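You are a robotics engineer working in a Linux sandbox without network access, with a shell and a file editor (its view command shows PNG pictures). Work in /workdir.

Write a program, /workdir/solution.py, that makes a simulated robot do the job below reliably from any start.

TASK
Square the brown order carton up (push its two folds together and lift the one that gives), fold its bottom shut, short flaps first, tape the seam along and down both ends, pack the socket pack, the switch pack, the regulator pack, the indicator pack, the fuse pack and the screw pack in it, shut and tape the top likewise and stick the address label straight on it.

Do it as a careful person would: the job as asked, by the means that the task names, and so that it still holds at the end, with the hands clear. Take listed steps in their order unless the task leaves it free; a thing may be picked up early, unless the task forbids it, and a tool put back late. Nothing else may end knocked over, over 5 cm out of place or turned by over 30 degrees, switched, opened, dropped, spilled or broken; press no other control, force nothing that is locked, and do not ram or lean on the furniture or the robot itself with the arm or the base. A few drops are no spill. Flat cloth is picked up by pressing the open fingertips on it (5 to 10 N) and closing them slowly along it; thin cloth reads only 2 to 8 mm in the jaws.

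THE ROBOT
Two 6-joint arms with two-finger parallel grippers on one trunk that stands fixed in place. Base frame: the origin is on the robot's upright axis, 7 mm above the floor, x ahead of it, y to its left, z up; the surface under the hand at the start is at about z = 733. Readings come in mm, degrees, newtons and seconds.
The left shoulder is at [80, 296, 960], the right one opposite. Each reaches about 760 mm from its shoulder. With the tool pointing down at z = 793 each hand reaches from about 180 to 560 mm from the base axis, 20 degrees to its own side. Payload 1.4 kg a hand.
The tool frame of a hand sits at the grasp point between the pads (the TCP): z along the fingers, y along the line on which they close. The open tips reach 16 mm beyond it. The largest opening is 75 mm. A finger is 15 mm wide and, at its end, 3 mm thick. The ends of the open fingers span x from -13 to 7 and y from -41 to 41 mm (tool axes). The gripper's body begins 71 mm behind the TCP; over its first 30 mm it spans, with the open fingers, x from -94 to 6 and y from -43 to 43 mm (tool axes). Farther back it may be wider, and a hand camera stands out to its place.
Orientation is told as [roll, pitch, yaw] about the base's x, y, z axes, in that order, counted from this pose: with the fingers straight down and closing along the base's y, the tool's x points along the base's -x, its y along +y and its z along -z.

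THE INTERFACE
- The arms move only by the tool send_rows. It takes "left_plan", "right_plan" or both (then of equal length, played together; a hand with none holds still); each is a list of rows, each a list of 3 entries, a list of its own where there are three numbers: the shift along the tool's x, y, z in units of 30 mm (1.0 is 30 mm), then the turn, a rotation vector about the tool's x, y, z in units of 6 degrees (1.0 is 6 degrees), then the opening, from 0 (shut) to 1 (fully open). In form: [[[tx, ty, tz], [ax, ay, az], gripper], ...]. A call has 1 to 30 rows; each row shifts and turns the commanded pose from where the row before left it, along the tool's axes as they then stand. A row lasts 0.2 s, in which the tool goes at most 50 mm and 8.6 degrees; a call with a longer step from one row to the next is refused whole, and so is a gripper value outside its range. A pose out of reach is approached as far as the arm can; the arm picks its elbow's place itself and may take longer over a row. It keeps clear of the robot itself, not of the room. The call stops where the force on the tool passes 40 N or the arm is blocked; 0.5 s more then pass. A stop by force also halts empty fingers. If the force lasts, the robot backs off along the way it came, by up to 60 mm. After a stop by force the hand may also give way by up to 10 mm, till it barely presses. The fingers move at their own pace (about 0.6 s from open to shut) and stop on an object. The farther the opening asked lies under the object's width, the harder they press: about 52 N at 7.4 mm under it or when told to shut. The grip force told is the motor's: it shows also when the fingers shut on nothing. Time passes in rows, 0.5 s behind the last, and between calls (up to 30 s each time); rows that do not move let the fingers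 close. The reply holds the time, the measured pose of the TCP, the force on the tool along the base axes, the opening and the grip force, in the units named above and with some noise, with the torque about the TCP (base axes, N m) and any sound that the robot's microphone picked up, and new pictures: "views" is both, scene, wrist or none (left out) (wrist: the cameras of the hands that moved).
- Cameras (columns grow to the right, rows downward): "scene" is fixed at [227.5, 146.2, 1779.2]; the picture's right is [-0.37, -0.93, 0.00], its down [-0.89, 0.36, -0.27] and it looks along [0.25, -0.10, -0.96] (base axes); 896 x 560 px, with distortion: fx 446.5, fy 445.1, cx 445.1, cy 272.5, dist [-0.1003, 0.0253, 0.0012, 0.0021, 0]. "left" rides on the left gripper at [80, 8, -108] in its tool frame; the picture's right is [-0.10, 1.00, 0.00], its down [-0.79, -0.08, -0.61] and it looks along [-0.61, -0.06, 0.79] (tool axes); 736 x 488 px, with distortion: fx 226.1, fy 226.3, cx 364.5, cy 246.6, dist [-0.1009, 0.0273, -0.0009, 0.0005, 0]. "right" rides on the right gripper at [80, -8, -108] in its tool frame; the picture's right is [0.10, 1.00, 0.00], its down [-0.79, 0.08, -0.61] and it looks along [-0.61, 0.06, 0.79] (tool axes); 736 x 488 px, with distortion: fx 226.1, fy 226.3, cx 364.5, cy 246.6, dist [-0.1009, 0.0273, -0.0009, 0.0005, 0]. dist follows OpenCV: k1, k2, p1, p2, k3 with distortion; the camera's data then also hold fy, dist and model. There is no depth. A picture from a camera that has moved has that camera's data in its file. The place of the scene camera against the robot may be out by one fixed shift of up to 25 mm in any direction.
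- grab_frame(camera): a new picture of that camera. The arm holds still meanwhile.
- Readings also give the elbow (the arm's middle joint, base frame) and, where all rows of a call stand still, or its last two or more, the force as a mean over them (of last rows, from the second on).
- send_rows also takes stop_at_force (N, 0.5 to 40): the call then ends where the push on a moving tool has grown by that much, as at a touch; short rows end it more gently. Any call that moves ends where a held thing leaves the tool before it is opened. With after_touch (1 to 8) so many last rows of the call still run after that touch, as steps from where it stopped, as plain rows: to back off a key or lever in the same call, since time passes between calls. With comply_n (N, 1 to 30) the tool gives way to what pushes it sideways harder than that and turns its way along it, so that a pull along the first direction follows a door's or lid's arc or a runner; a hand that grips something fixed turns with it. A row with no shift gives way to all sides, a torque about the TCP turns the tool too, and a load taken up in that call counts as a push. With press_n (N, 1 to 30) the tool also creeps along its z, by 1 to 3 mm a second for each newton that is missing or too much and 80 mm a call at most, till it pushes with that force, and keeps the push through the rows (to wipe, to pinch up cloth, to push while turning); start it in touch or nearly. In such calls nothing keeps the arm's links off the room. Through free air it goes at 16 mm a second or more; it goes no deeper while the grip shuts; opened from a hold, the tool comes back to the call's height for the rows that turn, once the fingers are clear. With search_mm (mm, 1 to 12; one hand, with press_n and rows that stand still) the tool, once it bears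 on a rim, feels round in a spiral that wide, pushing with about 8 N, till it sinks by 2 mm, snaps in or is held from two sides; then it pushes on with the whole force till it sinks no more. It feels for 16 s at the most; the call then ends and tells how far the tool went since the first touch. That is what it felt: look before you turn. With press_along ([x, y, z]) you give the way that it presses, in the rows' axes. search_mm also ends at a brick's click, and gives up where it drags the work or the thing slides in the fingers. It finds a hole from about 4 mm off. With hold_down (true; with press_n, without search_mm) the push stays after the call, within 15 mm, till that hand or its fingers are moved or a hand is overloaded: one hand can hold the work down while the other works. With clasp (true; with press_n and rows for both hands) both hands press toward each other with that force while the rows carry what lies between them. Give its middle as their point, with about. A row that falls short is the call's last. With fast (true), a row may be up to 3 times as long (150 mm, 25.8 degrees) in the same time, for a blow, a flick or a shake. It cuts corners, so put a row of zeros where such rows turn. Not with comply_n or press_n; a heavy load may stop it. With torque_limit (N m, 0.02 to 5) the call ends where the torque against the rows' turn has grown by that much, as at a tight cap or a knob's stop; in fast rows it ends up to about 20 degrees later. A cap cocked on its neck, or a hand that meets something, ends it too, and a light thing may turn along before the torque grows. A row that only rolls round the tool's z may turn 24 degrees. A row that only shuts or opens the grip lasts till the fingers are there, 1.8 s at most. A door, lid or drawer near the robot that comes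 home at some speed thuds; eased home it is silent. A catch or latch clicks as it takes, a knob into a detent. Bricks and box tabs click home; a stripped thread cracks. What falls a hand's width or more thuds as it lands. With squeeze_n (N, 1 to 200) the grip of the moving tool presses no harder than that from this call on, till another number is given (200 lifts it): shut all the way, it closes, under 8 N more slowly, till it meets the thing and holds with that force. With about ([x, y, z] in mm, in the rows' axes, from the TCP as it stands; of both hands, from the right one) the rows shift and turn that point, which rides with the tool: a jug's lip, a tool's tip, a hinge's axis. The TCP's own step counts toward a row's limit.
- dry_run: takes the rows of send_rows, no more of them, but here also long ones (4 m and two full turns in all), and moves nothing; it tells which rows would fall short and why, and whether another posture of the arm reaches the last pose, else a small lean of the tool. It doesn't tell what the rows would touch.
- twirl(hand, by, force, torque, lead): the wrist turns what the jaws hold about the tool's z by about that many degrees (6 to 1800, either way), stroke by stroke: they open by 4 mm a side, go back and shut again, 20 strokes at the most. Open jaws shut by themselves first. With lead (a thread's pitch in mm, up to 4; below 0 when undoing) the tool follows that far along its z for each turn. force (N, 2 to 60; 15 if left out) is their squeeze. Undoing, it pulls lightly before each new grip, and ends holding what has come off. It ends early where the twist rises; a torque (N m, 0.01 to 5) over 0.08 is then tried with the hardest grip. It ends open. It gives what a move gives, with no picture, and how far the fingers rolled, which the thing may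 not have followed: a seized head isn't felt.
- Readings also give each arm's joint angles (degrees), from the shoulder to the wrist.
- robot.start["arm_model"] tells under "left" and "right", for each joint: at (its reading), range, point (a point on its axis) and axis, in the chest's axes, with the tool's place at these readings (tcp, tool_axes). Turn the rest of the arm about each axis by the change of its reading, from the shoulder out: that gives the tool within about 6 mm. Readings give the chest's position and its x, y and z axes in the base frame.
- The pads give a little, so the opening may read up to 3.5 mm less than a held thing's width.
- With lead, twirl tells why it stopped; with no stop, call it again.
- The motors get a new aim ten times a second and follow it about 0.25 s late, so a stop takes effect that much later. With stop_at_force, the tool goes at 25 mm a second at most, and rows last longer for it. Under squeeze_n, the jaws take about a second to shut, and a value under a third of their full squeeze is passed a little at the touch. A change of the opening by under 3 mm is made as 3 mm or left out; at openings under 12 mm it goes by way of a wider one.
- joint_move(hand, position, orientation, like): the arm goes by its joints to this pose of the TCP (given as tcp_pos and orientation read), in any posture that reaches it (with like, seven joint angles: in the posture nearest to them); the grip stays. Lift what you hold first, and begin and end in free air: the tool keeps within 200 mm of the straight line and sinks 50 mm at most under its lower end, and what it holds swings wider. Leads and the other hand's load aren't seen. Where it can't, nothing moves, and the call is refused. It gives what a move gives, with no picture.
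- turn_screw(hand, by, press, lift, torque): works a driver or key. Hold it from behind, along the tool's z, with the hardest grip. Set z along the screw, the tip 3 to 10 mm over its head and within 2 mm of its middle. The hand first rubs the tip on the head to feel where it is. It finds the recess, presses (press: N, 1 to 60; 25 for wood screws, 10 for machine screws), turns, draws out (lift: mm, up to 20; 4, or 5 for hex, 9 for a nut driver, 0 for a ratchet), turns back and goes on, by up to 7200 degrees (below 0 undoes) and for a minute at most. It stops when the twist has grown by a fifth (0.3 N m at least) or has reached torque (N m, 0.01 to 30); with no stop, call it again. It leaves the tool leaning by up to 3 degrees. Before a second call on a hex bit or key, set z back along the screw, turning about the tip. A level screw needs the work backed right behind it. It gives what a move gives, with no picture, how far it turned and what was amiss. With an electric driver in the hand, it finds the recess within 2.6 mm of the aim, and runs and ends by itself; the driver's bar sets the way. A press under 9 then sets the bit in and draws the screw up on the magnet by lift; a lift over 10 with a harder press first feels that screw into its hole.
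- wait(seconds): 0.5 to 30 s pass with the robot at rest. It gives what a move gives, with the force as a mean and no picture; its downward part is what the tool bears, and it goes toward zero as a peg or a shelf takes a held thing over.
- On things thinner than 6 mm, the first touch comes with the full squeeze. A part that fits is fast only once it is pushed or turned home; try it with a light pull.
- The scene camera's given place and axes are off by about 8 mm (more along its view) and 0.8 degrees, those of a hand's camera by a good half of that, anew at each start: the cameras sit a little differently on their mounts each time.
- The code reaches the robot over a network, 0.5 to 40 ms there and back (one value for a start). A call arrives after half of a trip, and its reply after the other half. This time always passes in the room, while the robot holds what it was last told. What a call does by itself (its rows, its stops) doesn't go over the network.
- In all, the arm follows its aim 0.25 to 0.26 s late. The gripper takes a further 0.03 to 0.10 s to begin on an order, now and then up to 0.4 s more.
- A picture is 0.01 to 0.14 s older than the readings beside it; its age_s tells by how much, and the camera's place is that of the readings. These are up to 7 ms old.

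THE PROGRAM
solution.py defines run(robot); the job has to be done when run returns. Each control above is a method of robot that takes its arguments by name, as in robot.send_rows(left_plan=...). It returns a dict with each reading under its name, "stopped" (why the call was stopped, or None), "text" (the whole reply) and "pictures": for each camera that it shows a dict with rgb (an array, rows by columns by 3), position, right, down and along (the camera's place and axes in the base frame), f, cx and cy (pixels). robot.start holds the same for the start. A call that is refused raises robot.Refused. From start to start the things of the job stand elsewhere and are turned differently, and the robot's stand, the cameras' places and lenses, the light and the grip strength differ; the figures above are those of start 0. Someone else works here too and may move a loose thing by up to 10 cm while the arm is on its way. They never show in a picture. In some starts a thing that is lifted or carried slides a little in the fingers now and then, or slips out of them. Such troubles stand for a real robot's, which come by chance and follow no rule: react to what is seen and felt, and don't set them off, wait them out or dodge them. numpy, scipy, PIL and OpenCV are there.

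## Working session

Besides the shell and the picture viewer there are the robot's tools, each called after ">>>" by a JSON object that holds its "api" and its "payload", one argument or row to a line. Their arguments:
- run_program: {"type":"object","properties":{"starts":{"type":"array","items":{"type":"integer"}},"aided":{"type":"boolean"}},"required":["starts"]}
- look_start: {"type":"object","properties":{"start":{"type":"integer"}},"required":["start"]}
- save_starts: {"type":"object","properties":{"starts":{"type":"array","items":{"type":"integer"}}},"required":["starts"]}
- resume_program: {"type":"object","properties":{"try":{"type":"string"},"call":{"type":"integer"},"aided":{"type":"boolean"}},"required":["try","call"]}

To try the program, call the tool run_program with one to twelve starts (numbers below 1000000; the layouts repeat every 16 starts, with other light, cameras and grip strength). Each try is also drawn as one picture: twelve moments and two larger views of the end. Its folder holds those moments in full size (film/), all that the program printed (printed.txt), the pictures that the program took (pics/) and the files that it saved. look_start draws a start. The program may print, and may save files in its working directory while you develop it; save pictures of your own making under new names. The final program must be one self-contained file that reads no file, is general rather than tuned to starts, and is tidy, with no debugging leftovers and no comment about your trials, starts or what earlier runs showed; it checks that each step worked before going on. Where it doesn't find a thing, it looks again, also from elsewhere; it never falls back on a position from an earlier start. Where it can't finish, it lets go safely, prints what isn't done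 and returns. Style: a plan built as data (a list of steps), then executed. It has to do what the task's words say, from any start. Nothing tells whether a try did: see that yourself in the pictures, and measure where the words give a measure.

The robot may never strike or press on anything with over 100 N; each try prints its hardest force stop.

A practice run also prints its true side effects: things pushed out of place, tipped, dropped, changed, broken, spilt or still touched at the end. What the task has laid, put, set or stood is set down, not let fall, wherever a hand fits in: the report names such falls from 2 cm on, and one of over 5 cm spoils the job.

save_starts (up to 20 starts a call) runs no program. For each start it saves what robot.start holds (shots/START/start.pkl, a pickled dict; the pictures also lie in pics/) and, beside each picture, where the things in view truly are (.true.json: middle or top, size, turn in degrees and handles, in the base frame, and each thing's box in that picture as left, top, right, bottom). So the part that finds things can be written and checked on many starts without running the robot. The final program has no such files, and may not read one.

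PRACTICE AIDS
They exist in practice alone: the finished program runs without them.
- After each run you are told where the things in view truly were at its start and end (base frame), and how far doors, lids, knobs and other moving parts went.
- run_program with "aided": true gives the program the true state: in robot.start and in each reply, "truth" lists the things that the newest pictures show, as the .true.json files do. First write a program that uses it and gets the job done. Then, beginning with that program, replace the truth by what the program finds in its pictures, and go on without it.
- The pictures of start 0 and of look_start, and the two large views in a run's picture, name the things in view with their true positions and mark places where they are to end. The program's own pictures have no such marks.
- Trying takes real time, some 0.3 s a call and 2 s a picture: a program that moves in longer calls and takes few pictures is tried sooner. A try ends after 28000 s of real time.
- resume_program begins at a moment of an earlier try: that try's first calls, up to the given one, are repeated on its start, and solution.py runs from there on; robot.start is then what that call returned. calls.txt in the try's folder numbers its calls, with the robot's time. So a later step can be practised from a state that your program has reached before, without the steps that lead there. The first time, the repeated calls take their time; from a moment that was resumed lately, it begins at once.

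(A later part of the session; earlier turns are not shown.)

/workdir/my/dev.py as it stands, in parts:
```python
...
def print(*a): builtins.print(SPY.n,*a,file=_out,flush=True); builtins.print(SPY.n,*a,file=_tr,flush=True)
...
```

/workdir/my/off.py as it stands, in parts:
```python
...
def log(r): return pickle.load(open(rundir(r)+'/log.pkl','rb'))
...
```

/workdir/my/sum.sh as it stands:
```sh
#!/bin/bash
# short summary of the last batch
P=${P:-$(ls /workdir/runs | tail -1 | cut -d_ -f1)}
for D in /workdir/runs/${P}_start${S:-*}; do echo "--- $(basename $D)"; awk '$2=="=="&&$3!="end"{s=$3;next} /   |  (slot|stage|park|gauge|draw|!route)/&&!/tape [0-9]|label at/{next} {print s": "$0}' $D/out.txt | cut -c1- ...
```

```bash
cd /workdir && bash my/sum.sh 2>&1 | head -150
```

```text
--- 085_start49
1: 35 move the tape gun aside: stopped in row 26 (right hand): the arm was blocked; the commanded pose is now the measured one
11: 316    tape 3 12 3 True
25: 564    tape 3 11 3 True
28: 613    label at [-3 -3] 0.0 [112 76] 0.8 1.6
29: 626    label at [-2 -4] 0.0 [112 75] 1.0 2.0
30: 627 == end t1542 real 1887
--- 085_start50
4: 61 bring the packs within reach: the jaws closed to 0 mm on the socket pack
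11: 242    tape 3 11 3 True
19: 346 pack the fuse pack: stopped in row 6 (left hand): the held thing left the tool; the commanded pose is now the measured one
25: 522    tape 3 12 3 True
28: 564 lay the address label on: stopped in row 2 (right hand): the force on the tool passed its limit at 40 N (the readings are 
28: 586 lay the address label on: the label feeder is nowhere to be seen
28: 608 lay the address label on: the label feeder is nowhere to be seen
28: 630 lay the address label on: the label feeder is nowhere to be seen
28: 630 FAILED
28: 630 == end t1511 real 1863
--- 085_start51
1: 34 move the tape gun aside: stopped in row 6 (right hand): the held thing left the tool; the commanded pose is now the measured
11: 249    tape 3 11 3 True
19: 350 pack the fuse pack: stopped in row 5 (left hand): the held thing left the tool; the commanded pose is now the measured one
20: 383 pack the screw pack: stopped in row 5 (left hand): the held thing left the tool; the commanded pose is now the measured on
24: 458 fold the long top flaps: a finger slid off its flap
25: 565    tape 3 12 3 True
28: 609    label at [-0 4] 0.0 [112 75] 0.7 1.7
29: 622    label at [-8 2] 0.0 [75 112] 0.8 1.8
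30: 623 == end t1457 real 1856
--- 085_start52
11: 230    tape 3 12 3 True
15: 274 pack the socket pack: the jaws closed to 0 mm on the socket pack
16: 306 pack the switch pack: stopped in row 5 (left hand): the held thing left the tool; the commanded pose is now the measured o
24: 438 fold the long top flaps: a finger slid off its flap
25: 535    tape 3 12 3 True
28: 579    label at [1 2] 0.0 [77 114] 0.8 1.9
29: 592    label at [-4 -0] 0.9 [76 114] 1.0 2.0
30: 593 == end t1419 real 1780
--- 085_start53
11: 256    tape 3 12 3 True
20: 374 pack the screw pack: a pose was out of reach
20: 379 pack the screw pack: the left hand is held up
25: 526    tape 3 12 3 True
28: 570    label at [-2 6] 0.0 [112 76] 0.9 2.0
29: 583    label at [-6 0] 0.0 [113 75] 0.9 2.0
30: 584 == end t1393 real 1798
--- 085_start54
11: 231    tape 3 12 3 True
15: 276 pack the socket pack: stopped in row 5 (left hand): the held thing left the tool; the commanded pose is now the measured o
20: 366 pack the screw pack: stopped in row 5 (left hand): the held thing left the tool; the commanded pose is now the measured on
25: 513    tape 3 12 3 True
27: 543 put the tape gun back: the tape gun does not come down
28: 581    label at [-4 3] 0.0 [112 76] 0.8 1.7
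29: 594    label at [-6 4] 0.8 [75 112] 1.0 1.8
30: 595 == end t1446 real 1801
--- 085_start55
11: 164 tape the bottom seam: stopped in row 5 (right hand): the held thing left the tool; the commanded pose is now the measured 
11: 243    tape 3 12 3 True
25: 491    tape 3 12 3 True
28: 541    label at [5 3] -1.6 [111 77] 0.7 1.6
29: 555    label at [-7 4] 0.7 [76 113] 1.0 1.8
30: 556 == end t1386 real 1807
--- 085_start56
11: 234    tape 3 12 3 True
15: 278 pack the socket pack: the jaws closed to 0 mm on the socket pack
25: 495    tape 3 12 3 True
28: 543    label at [-2 2] 0.0 [76 111] 0.8 1.6
29: 556    label at [-6 3] 1.0 [75 113] 0.9 1.6
30: 557 == end t1371 real 1785
--- 085_start57
2: 75 move the packs aside: the regulator pack lies elsewhere now
11: 261    tape 3 12 3 True
19: 359 pack the fuse pack: the left hand is held up
25: 523    tape 3 12 3 True
28: 569    label at [-2 4] 0.0 [76 112] 0.8 1.9
29: 582    label at [-6 0] 0.0 [111 75] 0.9 1.9
30: 583 == end t1433 real 1805
--- 085_start58
11: 253    tape 3 12 3 True
25: 499    tape 3 12 3 True
28: 544    label at [-1 2] 0.0 [112 76] 0.8 1.7
29: 557    label at [-8 -0] 0.0 [111 75] 0.9 1.8
30: 558 == end t1358 real 1753
--- 085_start59
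4: 67 bring the packs within reach: the regulator pack lies elsewhere now
11: 249    tape 3 12 3 True
22: 392 fold the short top flaps: a finger slid off its flap
22: 418 fold the short top flaps: a finger slid off its flap
22: 445 fold the short top flaps: a finger slid off its flap
22: 471 fold the short top flaps: a finger slid off its flap
22: 471 FAILED
22: 471 == end t1060 real 1282
--- 085_start60
11: 237    tape 3 12 3 True
25: 490    tape 3 12 3 True
28: 538    label at [1 -6] 0.0 [112 76] 0.9 2.0
29: 551    label at [-4 -2] 0.0 [113 76] 1.0 2.0
30: 552 == end t1381 real 1760
```

```bash
cd /workdir && cat src/h_plan.py
```

```text
# ---------------------------------------------------------------- the label

LABEL_SPOT = vec(28, 0, UPRIGHT_RIM + 2 * BOARD)


def label_place(job):
    """The first place to the left at which the carton leaves the tape gun's own place free."""
    gun, carton = job.world.gun, job.world.carton
    gap = gaps([gun.corners(job.gun_home)])
    places = [vec(job.station[0], y, 0, *carton.x[3:]) for y in range(0, 161, 20)]
    return max(places, key=lambda x: min(45, gap(carton.corners(x)).min()))[:3]


def label_pose(views, origin, axes):
    """Where the label's middle lies in a plane and how it is turned there, if it is there."""
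    spots = np.stack(np.meshgrid(np.arange(-60, 61), np.arange(-85, 86), 0), -1)[:, :, 0]
    chart = np.mean([(lookup(view.rgb, view.project(origin + spots @ axes.T)) / view.grey).min(-1) for view in views], 0)
    dark, light = np.percentile(chart, (40, 92))
    white = cv2.morphologyEx(np.uint8(chart > .45 * dark + .55 * light), cv2.MORPH_CLOSE, np.ones((9, 9)))
    patches = cv2.findContours(white, cv2.RETR_EXTERNAL, cv2.CHAIN_APPROX_SIMPLE)[0]
    for middle, size, turn in map(cv2.minAreaRect, patches):
        if min(size) > 30: print('   label at', vec(*middle) + spots[0, 0, :2], '%.1f' % wrap(turn, 90), vec(*size), '%.1f %.1f' % (dark, light))  #DEV
        if light > 1.3 * dark and 60 < min(size) < 92 and 85 < max(size) < 140:
            return spots[0, 0] + vec(*middle, wrap(turn, 90))
    return None


def peel_label(job):
    feeder = job.world.feeder

    def peel(pitch):
        return [Way(vec(along - 57, 0, 75.5 + up), aim(0, pitch, 90), TIP, grip).on(*feeder.pose())
                for along, up, grip in ((-45, 45, 75), (-25, 0, 10 + pitch), (17, 0, 10 + pitch), (17, 5, 0), (15, 15, 0),
                                        (10, 25, 0), (0, 35, 0), (-15, 50, 0), (-25, 70, 0), (-25, 150, 0))]

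    options = [(20,), (28,), (36,), (44,)]
    job.approach(feeder, right=job.easiest("right", peel, options)[0])
    ways = job.easiest("right", peel, options)
    job.move(8, right=ways[:3])
    job.jaws("right", 0)
    job.move(5, right=ways[3:])
    job.right.load, job.right.cargo = (.02, TIP), vec((0, 0, 45, 40), (0, 0, 85, 40))


def dab(job, along, push):
    """Ways that bring a left fingertip down on the label, so far from its middle."""
    way = Way(LABEL_SPOT + (0, along, 1), aim(-50, 50), PAD, 0).on(*job.world.carton.pose())
    return [way.but(15 * EZ), way, way.but(force=-push * EZ), way, way.but(15 * EZ)]


def lay_label(job):
    """Peels the label off, sees how it hangs in the jaws, lays it straight on the carton and pins it there."""
    carton, seat = job.world.carton, NOTHING

    def held(back, up, grip=0):
        axes = rot(EZ, -seat[2])
        point = LABEL_SPOT - axes @ vec(seat[0], 38 + back, -up)
        return Way(point, axes @ aim(90, 30, 90), TIP, grip).on(*carton.pose())

    if not job.right.load[0]:
        peel_label(job)
    job.approach(carton, left=Way(LABEL_SPOT + (0, 170, 210), aim(-33, 45, 45), CAMERA, 0).on(*carton.pose()),
                 right=held(0, 130))
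    job.move(8, right=held(0, 85))
    slope = carton.pose()[1] @ rot(EX, -33)
    seat = label_pose(job.views("left"), job.right.point(TIP) + 40 * slope[:, 1], slope)
    if seat is None:
        job.right.unload()
        raise Trouble("the label is not in the jaws")
    job.move(8, right=[held(0, 85), held(0, 8)])
    job.right.cargo = job.right.cargo[:0]
    job.travel(left=dab(job, 32, 0)[0].but(25 * EZ))
    job.move(6, left=dab(job, 32, 5) + dab(job, 7, 8)[:3])
    job.jaws("right", 11)
    job.right.unload()
    job.move(4, right=held(60, 8, 11))
    job.move(right=held(90, 50, 11))
    job.move(8, left=dab(job, 7, 0)[3:])


def rub_label(job):
    carton = job.world.carton
    ways = [way for along in (-12, -30, -47, 12, 30, 47) for way in dab(job, along, 5)]
    job.travel(left=ways[0])
    job.move(8, left=ways + [ways[-1].but(35 * EZ)])
    views = job.behold(carton)
    job.find(carton, views)
    origin, axes = carton.pose()
    pose = label_pose(views, origin + axes @ LABEL_SPOT, axes)
    if pose is None or abs(pose[2]) > 6:
        raise Trouble("the label does not lie straight on the carton")


# ---------------------------------------------------------------- the plan

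def station(job):
    return job.station


def closing(end):
    return [(f"set the carton for the {end} flaps", bring_carton, station),
            (f"fold the short {end} flaps", fold_flaps, True),
            (f"turn the carton for the {end} seam", bring_carton, tape_place),
            (f"fold the long {end} flaps", fold_flaps, False),
            (f"tape the {end} seam", tape_seam)]


def make_plan():
    return [("survey the table", survey),
            ("move the tape gun aside", park_gun),
            ("move the packs aside", gather_packs, True),
            ("slide the flat carton to the middle", slide_flat),
            ("bring the packs within reach", gather_packs, False),
            ("square the carton up", square_up),
            ("stand the carton bottom up", roll_over, LYING),
            *closing("bottom"),
            ("set the carton straight", bring_carton, station),
            ("tip the carton on its side", roll_over, UPTURNED),
            ("stand the carton on its bottom", roll_over, TIPPED),
            *((f"pack the {name}", stow, name) for name in PACKS),
            *closing("top"),
            ("set the carton for the label", bring_carton, label_place),
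            ("put the tape gun back", return_gun),
            ("lay the address label on", lay_label),
            ("press the label down", rub_label),
            ("take the hands away", Job.go_home, *HANDS)]


def retreat(job, arm):
    """A pose a little above the hand's present one and, where it can be, back along its fingers."""
    if arm.goal.p[2] > job.world.level + 320:
        return arm.goal
    back = NOTHING if arm.load[0] else 35 * arm.goal.R[:, 2]
    ways = [arm.goal.but(shift) for shift in (25 * EZ - back, 35 * EZ, 35 * EZ + 20 * EX, NOTHING)]
    return max(ways, key=lambda way: min(2, arm.slack(way)))


def let_go(job):
    """After some trouble: eases off, backs away, sets down what is held and looks at everything anew."""
    world = job.world
    held = {thing.holder.hand: thing for thing in world.things if thing.holder}
    for hand, thing in list(held.items()):
        if job.arm[hand].width < thing.grasp.grip - 8:
            part_with(held.pop(hand))
    for arm in job.arm.values():
        arm.rest()
    job.move(**{hand: arm.goal.but(grip=arm.width + 15 if hand not in held and arm.width > arm.grip + 5 else None)
                for hand, arm in job.arm.items()})
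    job.move(15, **{hand: retreat(job, arm) for hand, arm in job.arm.items()})
    job.anchor()
    for thing in held.values():
        put(job, thing, thing.source)
    views = job.behold(world.carton) + job.overview()
    for thing in world.things:
        world.find(thing, views)


def attempt(job, title, *actions):
    try:
        for action in actions:
            action(job)
    except Trouble as trouble:
        print(f"{title}: {trouble}")
        return False
    return True


def carry_out(job, step):
    title, action, *arguments = step

    def act(job):
        action(job, *arguments)

    return attempt(job, title, act) or any(attempt(job, title, let_go, act) for _ in range(TRIES - 1))


TRIES = 6


def run(robot):
    job, plan = Job(robot), make_plan()
    for i, step in enumerate(plan):
        if not carry_out(job, step):
            attempt(job, "let go", let_go)
            print("Not done:", "; ".join(title for title, *_ in plan[i:]))
            return
```

```bash
cd /workdir && awk '$2=="=="{s=$3} s>=27' runs/085_start50/trace.txt | cut -c1-200 | head -90; sed -n '535,570p' runs/085_start50/calls.txt | cut -c1-220
```

```text
549 == 27 put the tape gun back t1347 real 1705
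551    see tape [287 -456 86] d [-1 -4 -0] 0.36 err [-0 -2 -0] 
554    took tape gun miss [-3 -1 1] width 21.8 held err [-1 1 1]
556    down [-1 1 2] held err [-0 0 2]
560    see tape [291 -233 -7] d [-0 0 -0] 0.56 err [-0 0 -0] 
560 == 28 lay the address label on t1369 real 1728
562    see label [439 -388 -7] d [-1 -0 -0] 0.70 err [-2 -2 -0] 
564   >> ['stopped in row 2 (right hand): the force on the tool passed its limit at 40 N (the readings are from after the stop); the commanded pose is now the me']
564 lay the address label on: stopped in row 2 (right hand): the force on the tool passed its limit at 40 N (the readings are from after the stop); the commanded pose is now the measured one
576    see carton [433 1 0 92 90 90 90 89] d [-0 -0 0] 0.65  
576    see tape [294 -233 -7] d [3 1 0] 0.52  
576    see label [462 -401 -7] d [23 -13 1] 0.25 err [-31 1 -6] 
578    see label [461 -387 -6] d [22 0 1] 0.19 err [146 -34 -72] 
580    see label [460 -402 -7] d [21 -15 0] 0.18 err [159 -10 78] 
586    see label [671 738 -96] d [232 1126 -89] 0.23 err [193 1144 74] 
586 lay the address label on: the label feeder is nowhere to be seen
598    see carton [433 -0 -0 92 90 90 90 89] d [-0 -1 -0] 0.61  
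598    see tape [293 -233 -7] d [-1 -0 0] 0.51  
598    see label [466 -367 -7] d [27 20 1] 0.28 err [-10 42 13] 
600    see label [440 -394 -17] d [1 -6 -9] 0.13 err [93 -42 85] 
602    see label [460 -400 -8] d [21 -12 -1] 0.19 err [160 -7 63] 
608    see label [670 738 -97] d [232 1126 -89] 0.25 err [197 1151 74] 
608 lay the address label on: the label feeder is nowhere to be seen
620    see carton [433 -0 -0 93 90 90 90 89] d [-0 -0 0] 0.61  
620    see tape [293 -233 -7] d [-0 -0 -0] 0.52  
620    see label [670 739 -97] d [231 1126 -89] 0.24 err [190 1147 -87] 
622    see label [431 -384 -2] d [-7 4 5] 0.07 err [85 -18 -76] 
624    see label [459 -400 -8] d [20 -13 -1] 0.19 err [159 -6 67] 
630    see label [670 738 -96] d [231 1126 -89] 0.24 err [182 1142 -89] 
630 lay the address label on: the label feeder is nowhere to be seen
630 FAILED
630 == end t1511 real 1863
535 1302.3 s send_rows
536 1303.0 s send_rows
537 1306.2 s send_rows
538 1311.6 s send_rows
539 1315.5 s send_rows
540 1316.2 s send_rows
541 1320.1 s send_rows
542 1326.7 s send_rows
543 1328.2 s send_rows
544 1330.8 s send_rows
545 1331.6 s send_rows
546 1336.4 s send_rows
547 1341.5 s send_rows
548 1346.3 s send_rows
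549 1347.0 s send_rows
550 1350.5 s send_rows
551 1351.3 s send_rows
552 1353.1 s send_rows
553 1355.0 s send_rows
554 1356.8 s send_rows
555 1362.6 s send_rows
556 1364.9 s send_rows
557 1365.7 s send_rows
558 1367.2 s send_rows
559 1368.5 s send_rows
560 1369.3 s send_rows
561 1373.7 s send_rows
562 1374.5 s send_rows
563 1377.9 s send_rows
564 1379.2 s send_rows
565 1379.9 s send_rows
566 1381.3 s send_rows
567 1382.0 s joint_move
568 1382.8 s joint_move
569 1387.6 s send_rows
570 1388.3 s send_rows
```

```bash
cd /workdir && cat my/off.py my/v1.py; ls runs/085_start50; tail -30 runs/085_start50/printed.txt | cut -c1-300
```

```text
"""offline loader"""
import pickle,glob,sys,time,os
sys.path.insert(0,'/workdir/my'); os.makedirs('/tmp/off',exist_ok=True); os.chdir('/tmp/off')
for f in sorted(glob.glob('/workdir/src/*.py'))+['/workdir/my/dev.py']: exec(compile(open(f).read(),f,'exec'))
from builtins import print
SPY=types.SimpleNamespace(n=0,last={})
def rundir(r): return glob.glob(f'/workdir/runs/{r}')[0]
def log(r): return pickle.load(open(rundir(r)+'/log.pkl','rb'))
def shot(r,n):
    """job, views of the pictures taken at call n"""
    S=log(r)['shots']; k=[e['n'] for e in S].index(n); e=S[k]; job=loads(e['job']); SPY.last={'truth':list(e['truth'].values())}
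    ids=sorted({os.path.basename(f).split('_')[0] for f in glob.glob(rundir(r)+'/pics/*.png')},key=int)[-len(S):]
    V=[View(dict(p,rgb=cv2.imread(f'{rundir(r)}/pics/{ids[k]}_{h}.png')[...,::-1].copy()),job.arm[h],job.other(h)) for h,p in e['pictures'].items()]
    return job,job.world.balance(V) if job.world.grey else V
def load(s):
    L=pickle.load(open(glob.glob(f'/workdir/runs/{"059" if s<8 else "060"}_start{s}/log.pkl')[0],'rb')); T={t['name']:t for e in L for t in e['r'].get('truth',[])}
    A={h:Arm(h,L[0]['r']) for h in HANDS}; V=[]
    for e in L:
        if 'left' not in e['r'].get('pictures',{}): continue
        for h,a in A.items(): a.sent=e['arms'][h]['sent']; a.read(e['r'])
        for h,o in zip(HANDS,HANDS[::-1]): V.append(View(e['r']['pictures'][h],A[h],A[o]))
    return A,V,T
def draw(v,W,things=None,k=1,rad=3):
    i=cv2.resize(v.rgb,None,fx=k,fy=k,interpolation=cv2.INTER_CUBIC); eye=v.pose()[0]
    for t in things or W.things:
        for c,sd in t.parts():
            C=sd.reshape(-1,3)
            for a,b in outline(sd,eye):
                P=(v.project(np.linspace(C[a],C[b],8))+.5)*k-.5; P=P[abs(P).max(1)<3000]
                if len(P)>1: cv2.polylines(i,[(P*16).astype(np.int32)],False,(0,255,255),1,cv2.LINE_AA,4)
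        if rad:
            for r in edges(v,t,W.things,rad)[0][2]: cv2.circle(i,tuple(((r[:2]/r[2]*v.focus+v.middle+.5)*k).astype(int).tolist()),2,(255,0,255),-1)
    return i
def show(ims,cols=2):
    ims=list(ims); ims+=[0*ims[0]]*(-len(ims)%cols); cv2.imwrite('/workdir/my/m.png',np.vstack([np.hstack(ims[i:i+cols]) for i in range(0,len(ims),cols)])[...,::-1])
def mockjob(L):
    job=Job(types.SimpleNamespace(start=pickle.load(open(f'/workdir/shots/{L}/start.pkl','rb')))); W=job.world
    W.level,X,tr,W.board.x,W.corner=pickle.load(open(f'/tmp/cal{L}.pkl','rb'))
    for t,x in zip(W.things,X): t.x=x
    for a,x in zip(W.arms.values(),tr): a.trim=x
    job.station=choose_station(W); return job
def freefit(v,W):
    p0,R0=v.pose(); best=(-1,)
    things=[t for t in W.things if not t.holder]; C=[t.corners() for t in things]
    for s in ((0,0,0),(12,0,0),(12,0,-12),(0,0,-12),(22,0,-5)):
        x=vec(*s,0,0,0)
        for rad in (14,9,6,4,3):
            v.pose=lambda x=x:(p0+x[:3],from_rotvec(x[3:])@R0)
            M=[edges(v,t,W.things,rad)[0] for t in things]
            x,r=solve(lambda x:np.concatenate([misses((p0+x[:3],from_rotvec(x[3:])@R0),c,m) for c,m in zip(C,M)]),x,vec(15,15,15,3,3,3),max(.8,rad/5),3,np.zeros(6))
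        best=max(best,(np.exp(-r*r/2).sum(),list(x)))
    x=vec(*best[1]); v.pose=lambda:(p0+x[:3],from_rotvec(x[3:])@R0); tcp=v.arm.place(v.q)[0]
    return round(best[0]),x,x[:3]+(from_rotvec(x[3:])-np.eye(3))@(tcp-p0)
def plot(x,Y,title='',w=420,h=250):
    im=np.full((h,w,3),255,np.uint8); Y=np.array(Y).reshape(len(x),-1); lo,hi=min(Y.min(),0),max(Y.max(),0); x0,x1=min(x),max(x)
    X=lambda v:int(35+(v-x0)/(x1-x0+1e-9)*(w-45)); Z=lambda v:int(h-20-(v-lo)/(hi-lo+1e-9)*(h-40))
    def ticks(a,b): st=min(s for s in (.1,.2,.5,1,2,5,10,20,50,100,200,500) if (b-a)/s<8); return np.arange(math.ceil(a/st)*st,b+1e-9,st)
    for t in ticks(lo,hi): cv2.line(im,(35,Z(t)),(w,Z(t)),(215,215,215) if t else (120,120,120)); cv2.putText(im,'%g'%round(t,1),(2,Z(t)+4),0,.4,(0,0,0))
    for t in ticks(x0,x1): cv2.line(im,(X(t),15),(X(t),h-15),(215,215,215)); cv2.putText(im,'%g'%round(t,1),(X(t)-10,h-3),0,.4,(0,0,0))
    for y,c in zip(Y.T,((255,0,0),(0,160,0),(0,0,255),(200,150,0))):
        for a,b in zip(x,y): cv2.circle(im,(X(a),Z(b)),2,c,-1)
    cv2.putText(im,title,(40,12),0,.45,(0,0,0)); return im
from off import *
r=sys.argv[1]; ims=[]
for a in sys.argv[2:]:
    n,h=int(a[:-1]),a[-1]; job,V=shot(r,n)
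    for v in V:
        if v.arm.hand[0]==h.lower(): ims.append(draw(v,job.world,rad=0) if h.isupper() else v.rgb.copy())
show(ims)
calls.txt
film
film.png
log.pkl
out.txt
pics
printed.txt
solution.py
trace.txt
```

```bash
cd /workdir && cat src/b_arm.py
```

```text
# ---------------------------------------------------------------- soft-arm control

STIFFNESS = np.radians([80, 80, 80, 10, 10, 10])    # N m a degree
FRICTION = vec(.28, .62, .56, .5, .45, .4)          # degrees of lag that move a joint
FLEX = vec(.04, .04, .04, .1, .1, .1)               # share of the lag that no encoder sees
# Joint offsets, sag of joints 2 to 5, shift and tilt of the arm's foot, shift and turn of its camera.
TRIM = np.concatenate([np.zeros(6), (.04, .05, .6, .9), np.zeros(11)])
TRIM_SPREAD = vec(1, 1, 1, 5, 2, 4, .1, .1, .3, .3, 4, 4, 4, 1, 1, 5, 5, 5, .4, .4, .4)
# Balls (x, y, z, radius in the tool's axes) that fill a finger, and the gripper's body with its camera.
FINGER = np.array([(0, 1, 11, 4), (-8, 4, -10, 9), (-8, 14, -50, 14), (-42, 14, -45, 14), (-78, 14, -62, 14)])
PALM = np.array([(x, y, -84, 19) for x in (-12, -44, -76) for y in (-25, 25)]
                + [(-44, 0, -125, 30), (82, 0, -112, 16), (52, 0, -118, 14)])
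TIP_BALLS, WRIST_BALL = 4, 2 * len(FINGER) + len(PALM)
ARM_BALLS = WRIST_BALL + 11


class Trouble(Exception):
    """A step did not do what it was meant to."""


def balls(hand, q, width=0):
    """Balls that fill the fingers, the gripper's body, the wrist, the forearm and the upper arm."""
    p, R, (_, root, elbow, cuff, wrist, _), axes = chain(hand, q)
    finger = FINGER + (0, width / 2, 0, 0)
    local = np.vstack([np.hstack([finger, finger * (1, -1, 1, 1)]).reshape(-1, 4), PALM])
    arm = [(*wrist, 31), (*(wrist + 62 * SIDE[hand] * axes[4]), 34), (*cuff, 42)]
    arm += [(*(cuff + (elbow - cuff) * t), 38) for t in (.25, .5, .75)]
    arm += [(*(elbow + (root - elbow) * t), 55) for t in (0, .2, .4, .6, .8)]
    return np.vstack([np.column_stack([p + local[:, :3] @ R.T, local[:, 3]]), arm])


def apart(a, b):
    """The least gap between two sets of balls."""
    return (np.linalg.norm(a[:, None, :3] - b[:, :3], axis=-1) - a[:, 3:] - b[:, 3]).min()


class Scene:
    """Convex solids that the arms have to keep clear of."""

    def __init__(self, solids):
        normals, offsets = zip(*map(faces, solids))
        self.normals, self.offsets = np.vstack(normals), np.concatenate(offsets)
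        self.firsts = np.cumsum([0, *map(len, offsets)])[:-1]

    def room(self, spheres):
        beyond = np.maximum.reduceat(spheres[:, :3] @ self.normals.T - self.offsets, self.firsts, 1)
        return (beyond - spheres[:, 3:]).min()


# The trunk; and the trunk and the shoulders with the margin that the robot keeps from them.
BODY = block(-100, 145, -425, 425, 600, 890)
GUARD = Scene([BODY, block(-100, 167, -435, 435, 600, 862),
               *(prism(disc(*shoulder(hand)[:2], 70, 8), 600, 1025) for hand in HANDS)])


class Way:
    """A goal for a hand: its point `at` lies on `point` and pushes there with `force`."""

    def __init__(self, point, R, at=NOTHING, grip=None, force=NOTHING):
        self.point, self.R, self.at, self.grip, self.force = point, R, at, grip, force
        self.p = point - R @ at

    def but(self, shift=NOTHING, **changes):
        return Way(**{**dict(point=self.point + shift, R=self.R, at=self.at, grip=self.grip, force=self.force),
                      **changes})

    def on(self, origin, axes):
        """The same goal, taken as given in a thing's own axes, for that thing at this pose."""
        return Way(origin + axes @ self.point, axes @ self.R, self.at, self.grip, axes @ self.force)

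    def toward(self, other, t):
        start = self.p + self.R @ other.at
        return Way(start + (other.point - start) * t, from_rotvec(rotvec(other.R @ self.R.T) * t) @ self.R,
                   other.at, other.grip, self.force + (other.force - self.force) * t)


def listed(route):
    return route if isinstance(route, list) else [route]


class Arm:
    """Turns readings into true places, and true goals and pushes into commands."""

    def __init__(self, hand, reply):
        self.hand, self.trim, self.lead = hand, TRIM.copy(), np.zeros(6)
        self.unload()
        self.read(reply, True)
        self.grip = min(75, self.width)

    def unload(self):
        """The load is a weight and its place in the tool's axes; the cargo is the balls that fill what is held."""
        self.load, self.cargo = (0, NOTHING), np.zeros((0, 4))

    def read(self, reply, halted=False):
        self.reading = {"position": reply[self.hand + "_tcp_pos"], "orientation": reply[self.hand + "_orientation"],
                        "like": reply[self.hand + "_joint angles"]}
        self.told = vec(*self.reading["position"]), from_rpy(self.reading["orientation"])
        self.width = reply[self.hand + "_grip_width"]
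        if halted:
            self.sent = self.told
        q = ik(self.hand, *self.told)
        self.lag = ik(self.hand, *self.sent) - q
        self.q = q - FLEX * self.lag
        if halted:
            self.rest()

    def rest(self):
        self.goal, self.q_goal = self.posture(self.q), self.q

    def made_up(self, q, p, R, sense):
        """The robot makes up for a wrist offset by a shift of the tool, as far as a small change of the joints can."""
        change = ik(self.hand, p + sense * 3.6 * self.trim[3] * EX, R) - q
        return q + change / max(1, abs(change).max() / 7.8)

    def place(self, q):
        trim, foot = self.trim, shoulder(self.hand)
        q = q + trim[:6] + vec(0, *trim[6:10], 0) * gravity(self.hand, q)
        p, R = fk(self.hand, self.made_up(q, *fk(self.hand, q), 1))
        lean = from_rotvec(vec(*trim[13:15], 0))
        return foot + trim[10:13] + lean @ (p - foot), lean @ R

    def joints(self, way):
        trim, foot = self.trim, shoulder(self.hand)
        lean = from_rotvec(vec(*trim[13:15], 0))
        pose = foot + lean.T @ (way.p - foot - trim[10:13]), lean.T @ way.R
        q = self.made_up(ik(self.hand, *pose), *pose, -1) - trim[:6]
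        return q - vec(0, *trim[6:10], 0) * gravity(self.hand, q)

    def posture(self, q, grip=None):
        return Way(*self.place(np.array(q, float)), grip=grip)

    def point(self, at=None):
        p, R = self.place(self.q)
        return p + R @ (self.goal.at if at is None else at)

    def balls(self, way):
        own = balls(self.hand, ik(self.hand, way.p, way.R), self.width if way.grip is None else way.grip)
        return np.vstack([own, np.column_stack([way.p + self.cargo[:, :3] @ way.R.T, self.cargo[:, 3]])])

    def leeway(self, q, grip):
        """How far the hand stays from where the robot would stop it for its own body's sake."""
        return GUARD.room(balls(self.hand, q, self.width if grip is None else grip)[:WRIST_BALL + 3])

    def slack(self, way):
        """How far the joints stay from their limits, and the hand from the body."""
        q = self.joints(way)
        q = np.array([q + self.strain(q, way), q, q + self.trim[:6]])
        return min(((q - Q_LOW) * (1, 1, .5, 1, 1, 1)).min(), (Q_MAX - q).min(), self.leeway(q[0], way.grip))

    def strain(self, q, way):
        """How far the command has to lie beyond the goal to give its push and carry the load."""
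        weight, middle = self.load
        torque = joint_torques(self.hand, q, way.force, way.at) + joint_torques(self.hand, q, EZ * weight, middle)
        return torque / STIFFNESS * (1 + FLEX)

    def aims(self, ways):
        aims = [ik(self.hand, *self.sent)]
        worst = (0,)  #DEV
        for way in ways:
            q = self.joints(way)
            self.lead = np.clip(self.lead + 3 * (q - self.q_goal), -FRICTION, FRICTION)
            self.q_goal, self.goal = q, way
            wanted = q + self.strain(q, way) + self.lead
            aims.append(np.clip(wanted, Q_LOW, Q_MAX))
            worst = max(worst, (abs(aims[-1] - wanted).max(), tuple(wanted.round()), tuple(way.point.round())))  #DEV
        if worst[0] > .5: print('  !limit', self.hand, *map(np.array, worst[1:]))  #DEV
        return aims

    def stride(self, qa, qb):
        """The length of a step, as a share of the longest row."""
        (p, R), (r, S) = fk(self.hand, qa), fk(self.hand, qb)
        return max(norm(p - r) / 46, angle(R, S) / 8)

    def row(self, q, grip):
        (p0, R0), (p, R) = self.sent, fk(self.hand, q)
        self.sent = p, R
        self.grip = self.grip if grip is None else grip
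        return [(R0.T @ (p - p0) / 30).tolist(), (rotvec(R0.T @ R) / 6).tolist(), float(np.clip(self.grip / 75, 0, 1))]

    def steps(self, a, b, speed, turn):
        strain = self.strain(self.joints(b), b) - self.strain(self.joints(a), a)
        far = max(norm(b.p - a.p), norm(b.point - a.p - a.R @ b.at))
        pushing = abs(strain / vec(1, 1, 1, 3, 3, 3)).max()
        return max(1, math.ceil(max(far / speed, angle(a.R, b.R) / turn) + pushing))

    def swing(self, route, speed, turn):
        path = []
        for a, b in zip([self.goal] + route, route):
            qa, qb = self.joints(a), self.joints(b)
            ways = [self.posture(q) for q in np.linspace(qa, qb, 13)]
            pace = max(max(norm(u.p - v.p) / speed, angle(u.R, v.R) / turn) for u, v in zip(ways, ways[1:]))
            path += [self.posture(q, b.grip) for q in np.linspace(qa, qb, math.ceil(12 * pace) + 1)[1:-1]] + [b]
        return [way.but(grip=None) if i < 2 and (way.grip or 0) > self.grip else way
                for i, way in enumerate(path[:-1])] + path[-1:]


class Rig:
    """Both arms together. Speeds are in millimetres and degrees a row."""

    def __init__(self, robot):
        self.robot, self.heard = robot, ""
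        self.arm = {hand: Arm(hand, robot.start) for hand in HANDS}
        self.left, self.right = self.arm.values()

    def play(self, paths, **options):
        count = max(map(len, paths.values()))
        paths = {hand: (path + path[-1:] * count)[:count] for hand, path in paths.items()}
        aims = {hand: self.arm[hand].aims(path) for hand, path in paths.items()}
        beats = []
        for i in range(count):
            stride = max(self.arm[hand].stride(q[i], q[i + 1]) for hand, q in aims.items())
            parts = 1 if stride < 1 else math.ceil(1.3 * stride)
            beats += [(i, (k + 1) / parts) for k in range(parts)]
        for first in range(0, len(beats), 30):
            reply = self.call("send_rows", **options, **{
                hand + "_plan": [self.arm[hand].row(q[i] + (q[i + 1] - q[i]) * t, paths[hand][i].grip)
                                 for i, t in beats[first:first + 30]] for hand, q in aims.items()})
        return reply

    def call(self, control, **arguments):
        try:
            reply = getattr(self.robot, control)(**arguments)
        except self.robot.Refused as refusal:
            for arm in self.arm.values():
                arm.sent = arm.told
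            raise Trouble(f"the robot refused a move: {refusal}") from None
        self.heard += "".join(line for line in reply["text"].splitlines() if line.startswith("heard"))
        stopped = reply["stopped"] or ("out of reach" in reply["text"] and "a pose was out of reach")
        for arm in self.arm.values():
            arm.read(reply, bool(stopped))
        if stopped:
            raise Trouble(stopped)
        return reply

    def move(self, speed=30, turn=6, **routes):
        """Straight legs through each hand's ways; the hands keep in step."""
        routes = {hand: [self.arm[hand].goal] + listed(route) for hand, route in routes.items()}
        paths = {hand: [] for hand in routes}
        for i in range(1, max(map(len, routes.values()))):
            legs = {hand: (route + route[-1:] * i)[i - 1:i + 1] for hand, route in routes.items()}
            count = max(self.arm[hand].steps(a, b, speed, turn) for hand, (a, b) in legs.items())
            for hand, (a, b) in legs.items():
                paths[hand] += [a.toward(b, (k + 1) / count) for k in range(count)]
        self.play(paths)

    def swing(self, speed=38, turn=6.8, **routes):
        """By the joints, for long ways through free air."""
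        self.play({hand: self.arm[hand].swing(listed(route), speed, turn) for hand, route in routes.items()})

    def jaws(self, hand, grip, rows=4, **options):
        self.play({hand: [self.arm[hand].goal.but(grip=grip)] * rows}, **options)

    def pictures(self, hands):
        return self.play({hand: [self.arm[hand].goal] for hand in hands}, views="wrist")["pictures"]

    def wait(self, seconds):
        self.call("wait", seconds=seconds)

    def anchor(self):
        """Rows are steps from the last command; this makes that command known again after a stop."""
        for hand, arm in self.arm.items():
            arm.sent = arm.told
            self.call("joint_move", hand=hand, **arm.reading)
```

```bash
cd /workdir && cat src/e_job.py; cat > /tmp/q.py <<'E'
import sys; sys.path.insert(0,'/workdir/my')
from off import *
L=log('085_start50'); print(L.keys())
C=L['calls'] if 'calls' in L else None
print(type(C), C[0].keys())
for e in C[558:567]:
    r=e['r']; print(e.get('n'), r['time'], r['right_tcp_pos'], r['right_orientation'], r['right_contact_force'], r['right_grip_width'], r['right_joint angles'], r['stopped'])
E
python3 /tmp/q.py
```

```text
# ---------------------------------------------------------------- getting about and looking

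HOME = (-10, 0, 90, 60, 90, 0)
VIAS = [HOME, (-30, 10, 90, 10, 60, 0), (15, -10, 80, 50, 90, 0)]
# Postures that show the table from many sides, so that the arms' own errors come out.
SURVEY = [(12, 14, 147, -34, 43, 58), (52, -16, 136, 17, 110, 49), (4, 30, 101, -8, 24, 91), (4, 36, 91, 79, 55, 77),
          (-23, 27, 110, 73, 64, 33), (21, 30, 83, 39, 51, 13), (-19, 40, 78, 67, 26, -78), (-34, -12, 142, -5, 22, -67),
          (-23, 9, 137, -21, 48, -63), (23, 30, 87, 55, 52, -107), (44, -15, 137, 49, 116, -108)]
OVERVIEW = [(20, -8, 112, 60, 128, -96), (40, 9, 70, 79, 119, -101), (1, 14, 50, 78, 118, -79)]


class Job(Rig):
    """The robot together with what it knows of the room."""

    def __init__(self, robot):
        super().__init__(robot)
        self.world = World(self.arm)
        self.station, self.gun_home, self.taped = None, None, NOTHING

    def other(self, hand):
        return self.right if hand == "left" else self.left

    def scene(self, *without):
        return Scene([BODY, self.world.tabletop(0, 900, -1700, 50, -60, 0), *self.world.solids(*without)])

    def ease(self, hand, ways, scene, skip=TIP_BALLS):
        """How well some poses suit the arm: the least of its room and of twice its joints' slack."""
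        arm = self.arm[hand]
        ease = 2 * min(map(arm.slack, ways))
        return ease - 100 if ease < 0 else min(ease, *(scene.room(arm.balls(way)[skip:ARM_BALLS]) for way in ways))

    def easiest(self, hand, make, options, *without, enough=16):
        """Of the options for a function that makes ways, the first that suits well, or else the best."""
        scene = self.scene(*without)
        ease, ways = first_good(((self.ease(hand, ways, scene), ways) for ways in itertools.starmap(make, options)), enough)
        if ease < 8 or VERBOSE: print('  !ease', hand, round(ease))  #DEV
        return ways

    def easiest_pair(self, make, shared, options, *without, enough=16):
        """The same for both hands, which also have to agree on one of the shared options."""
        scene = self.scene(*without)

        def pair(choice):
            eases, ways = zip(*(first_good(((self.ease(hand, ways, scene), ways) for option in options
                                            for ways in [make(hand, choice, *option)]), enough) for hand in HANDS))
            return min(eases), dict(zip(HANDS, ways))

        ease, ways = first_good(map(pair, shared), enough)
        if ease < 8 or VERBOSE: print('  !ease', round(ease), [(w[0].point, round(-57 * math.asin(w[0].R[2, 2]))) for w in ways.values()])  #DEV
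        return ways

    def route(self, hand, goal, others):
        """The shortest chain of joint moves that keeps clear of the room and of the other arm's balls."""
        arm, scene = self.arm[hand], self.scene()
        ends = [arm.goal.but(force=NOTHING), goal]
        vias = [end.but(up * EZ - back * end.R[:, 2]) for end in ends for up, back in ((35, 0), (70, 0), (150, 0), (40, 80))]
        vias += [arm.posture(arm.joints(end) - (0, lift, 0, 0, 0, 0)) for end in ends for lift in (9, 20, 45)]
        nodes = ends + [via.but(grip=goal.grip) for via in vias + list(map(arm.posture, VIAS)) if arm.slack(via) > 1]
        joints = list(map(arm.joints, nodes))

        def room(way):
            grip = goal.grip if norm(way.p - arm.goal.p) > 70 else None
            spheres = arm.balls(way.but(grip=grip))
            return min(scene.room(spheres), apart(spheres, others) - 15, arm.leeway(arm.joints(way), grip) + 8)

        tight = [(end.p, room(end)) for end in ends]

        @lru_cache(None)
        def spare(i, j):
            ways = map(arm.posture, np.linspace(joints[i], joints[j], 3 + int(length(i, j) / 3)))
            return min(room(way) - min(22, *(min(had, 16) + .12 * norm(way.p - p) - 4 for p, had in tight)) for way in ways)

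        def length(i, j):
            return norm((joints[i] - joints[j]) * (1, 1, 1, .6, .5, .4))

        chains = [(0, *between, 1) for count in range(3) for between in itertools.permutations(range(2, len(nodes)), count)]
        chains.sort(key=lambda stops: sum(map(length, stops, stops[1:])) + 5 * len(stops))
        best = first_good(((min(map(spare, stops, stops[1:])), stops) for stops in chains), 0)
        if best[0] < 0 or tight[1][1] < 5: print('  !route', hand, round(best[0]), best[1], [round(t[1]) for t in tight], goal.point)  #DEV
        if best[0] < -25:
            raise Trouble(f"the {hand} hand has no free way")
        return [nodes[i] for i in best[1][1:]]

    def travel(self, **goals):
        """Through free air; both hands go at once where they cannot meet."""
        where = {hand: arm.balls(arm.goal) for hand, arm in self.arm.items()}
        paths = {}
        for hand in sorted(goals, key=lambda hand: -apart(self.arm[hand].balls(goals[hand]), where[self.other(hand).hand])):
            arm = self.arm[hand]
            pace = (28, 4.5) if arm.load[0] > 2 else (38, 6.8)
            paths[hand] = arm.swing(self.route(hand, goals[hand], where[self.other(hand).hand]), *pace)
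            where[hand] = arm.balls(goals[hand])
        if len(paths) == 2 and all(apart(*(self.arm[hand].balls(path[min(i, len(path) - 1)]) for hand, path in paths.items())) > 40
                                   for i in range(max(map(len, paths.values())))):
            self.play(paths)
        else:
            for hand, path in paths.items():
                self.play({hand: path})
        for hand in goals:
            if norm(self.arm[hand].point() - self.arm[hand].goal.point) > 18:
                raise Trouble(f"the {hand} hand is held up")

    def go_home(self, *hands):
        self.travel(**{hand: self.arm[hand].posture(HOME) for hand in hands})

    def shoot(self, *hands):
        pictures = self.pictures(hands)
        return [View(pictures[hand], self.arm[hand], self.other(hand)) for hand in hands]

    def views(self, *hands):
        return self.world.balance(self.shoot(*hands))

    def gaze(self, hand, target):
        """A pose from which the hand's camera looks down on the target."""
        line = (target - shoulder(hand)) * (1, 1, 0)
        radius = np.clip(norm(line) - 310, 150, 280)
        eye = shoulder(hand) * (1, 1, 0) + unit(line) * radius + (self.world.level + 390) * EZ
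        return Way(eye, aim(bearing(line), min(76, bearing((norm(line) - radius, eye[2] - target[2])) + 16)), CAMERA, 75)

    def behold(self, thing):
        """Views of a thing from both empty hands."""
        hands = [hand for hand, arm in self.arm.items() if not arm.load[0]]
        self.travel(**{hand: self.gaze(hand, thing.corners().mean(0)) for hand in hands})
        return self.views(*hands)

    def overview(self):
        views, hands = [], [hand for hand, arm in self.arm.items() if not arm.load[0]]
        for q in OVERVIEW:
            self.travel(**{hand: self.arm[hand].posture(q, 75) for hand in hands})
            views += self.views(*hands)
        return views

    def find(self, thing, views=None):
        """Finds a thing in these views, or from over it, or else from all round."""
        if not any(self.world.find(thing, look()) for look in
                   [lambda: views] * bool(views) + [partial(self.behold, thing), self.overview]):
            raise Trouble(f"the {thing.name} is nowhere to be seen")

    def approach(self, thing, **goals):
        """Goes to poses beside a thing and makes sure that the thing is still there; gives the views from there."""
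        before = thing.x.copy()
        self.travel(**goals)
        views = self.views(*goals)
        if self.world.find(thing, views, False):
            return views
        self.find(thing)
        if abs(thing.x - before)[:3].max() > 15:
            raise Trouble(f"the {thing.name} lies elsewhere now")
        self.travel(**goals)
        return self.views(*goals)


def survey(job):
    views = []
    job.swing(**{hand: arm.posture(HOME, 75) for hand, arm in job.arm.items()})
    for q in SURVEY + OVERVIEW:
        job.swing(**{hand: arm.posture(q) for hand, arm in job.arm.items()})
        views += job.shoot(*HANDS)
    job.world.survey(views)
    job.station = choose_station(job.world)
    for arm in job.arm.values():
        arm.rest()


def choose_station(world):
    """Where the carton is worked on: between the arms, well on the table and clear of the feeder."""
    edge = world.corner[:2] @ cs(world.corner[2]) / cs(world.corner[2])[0]
    x = np.clip(edge + 110, 425, 460)
    return vec(x, max(10, *(y + 305 - max(0, far - x - 100) for far, y, _ in world.feeder.corners())), 0)
dict_keys(['states', 'shots'])Traceback (most recent call last):
  File "/tmp/q.py", line 5, in <module>
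    print(type(C), C[0].keys())
                   ~^^^
TypeError: 'NoneType' object is not subscriptable
```

```bash
cd /workdir/my && python3 v1.py 085_start50 562R 576r 578R 580r
```

```text
(no output)
```

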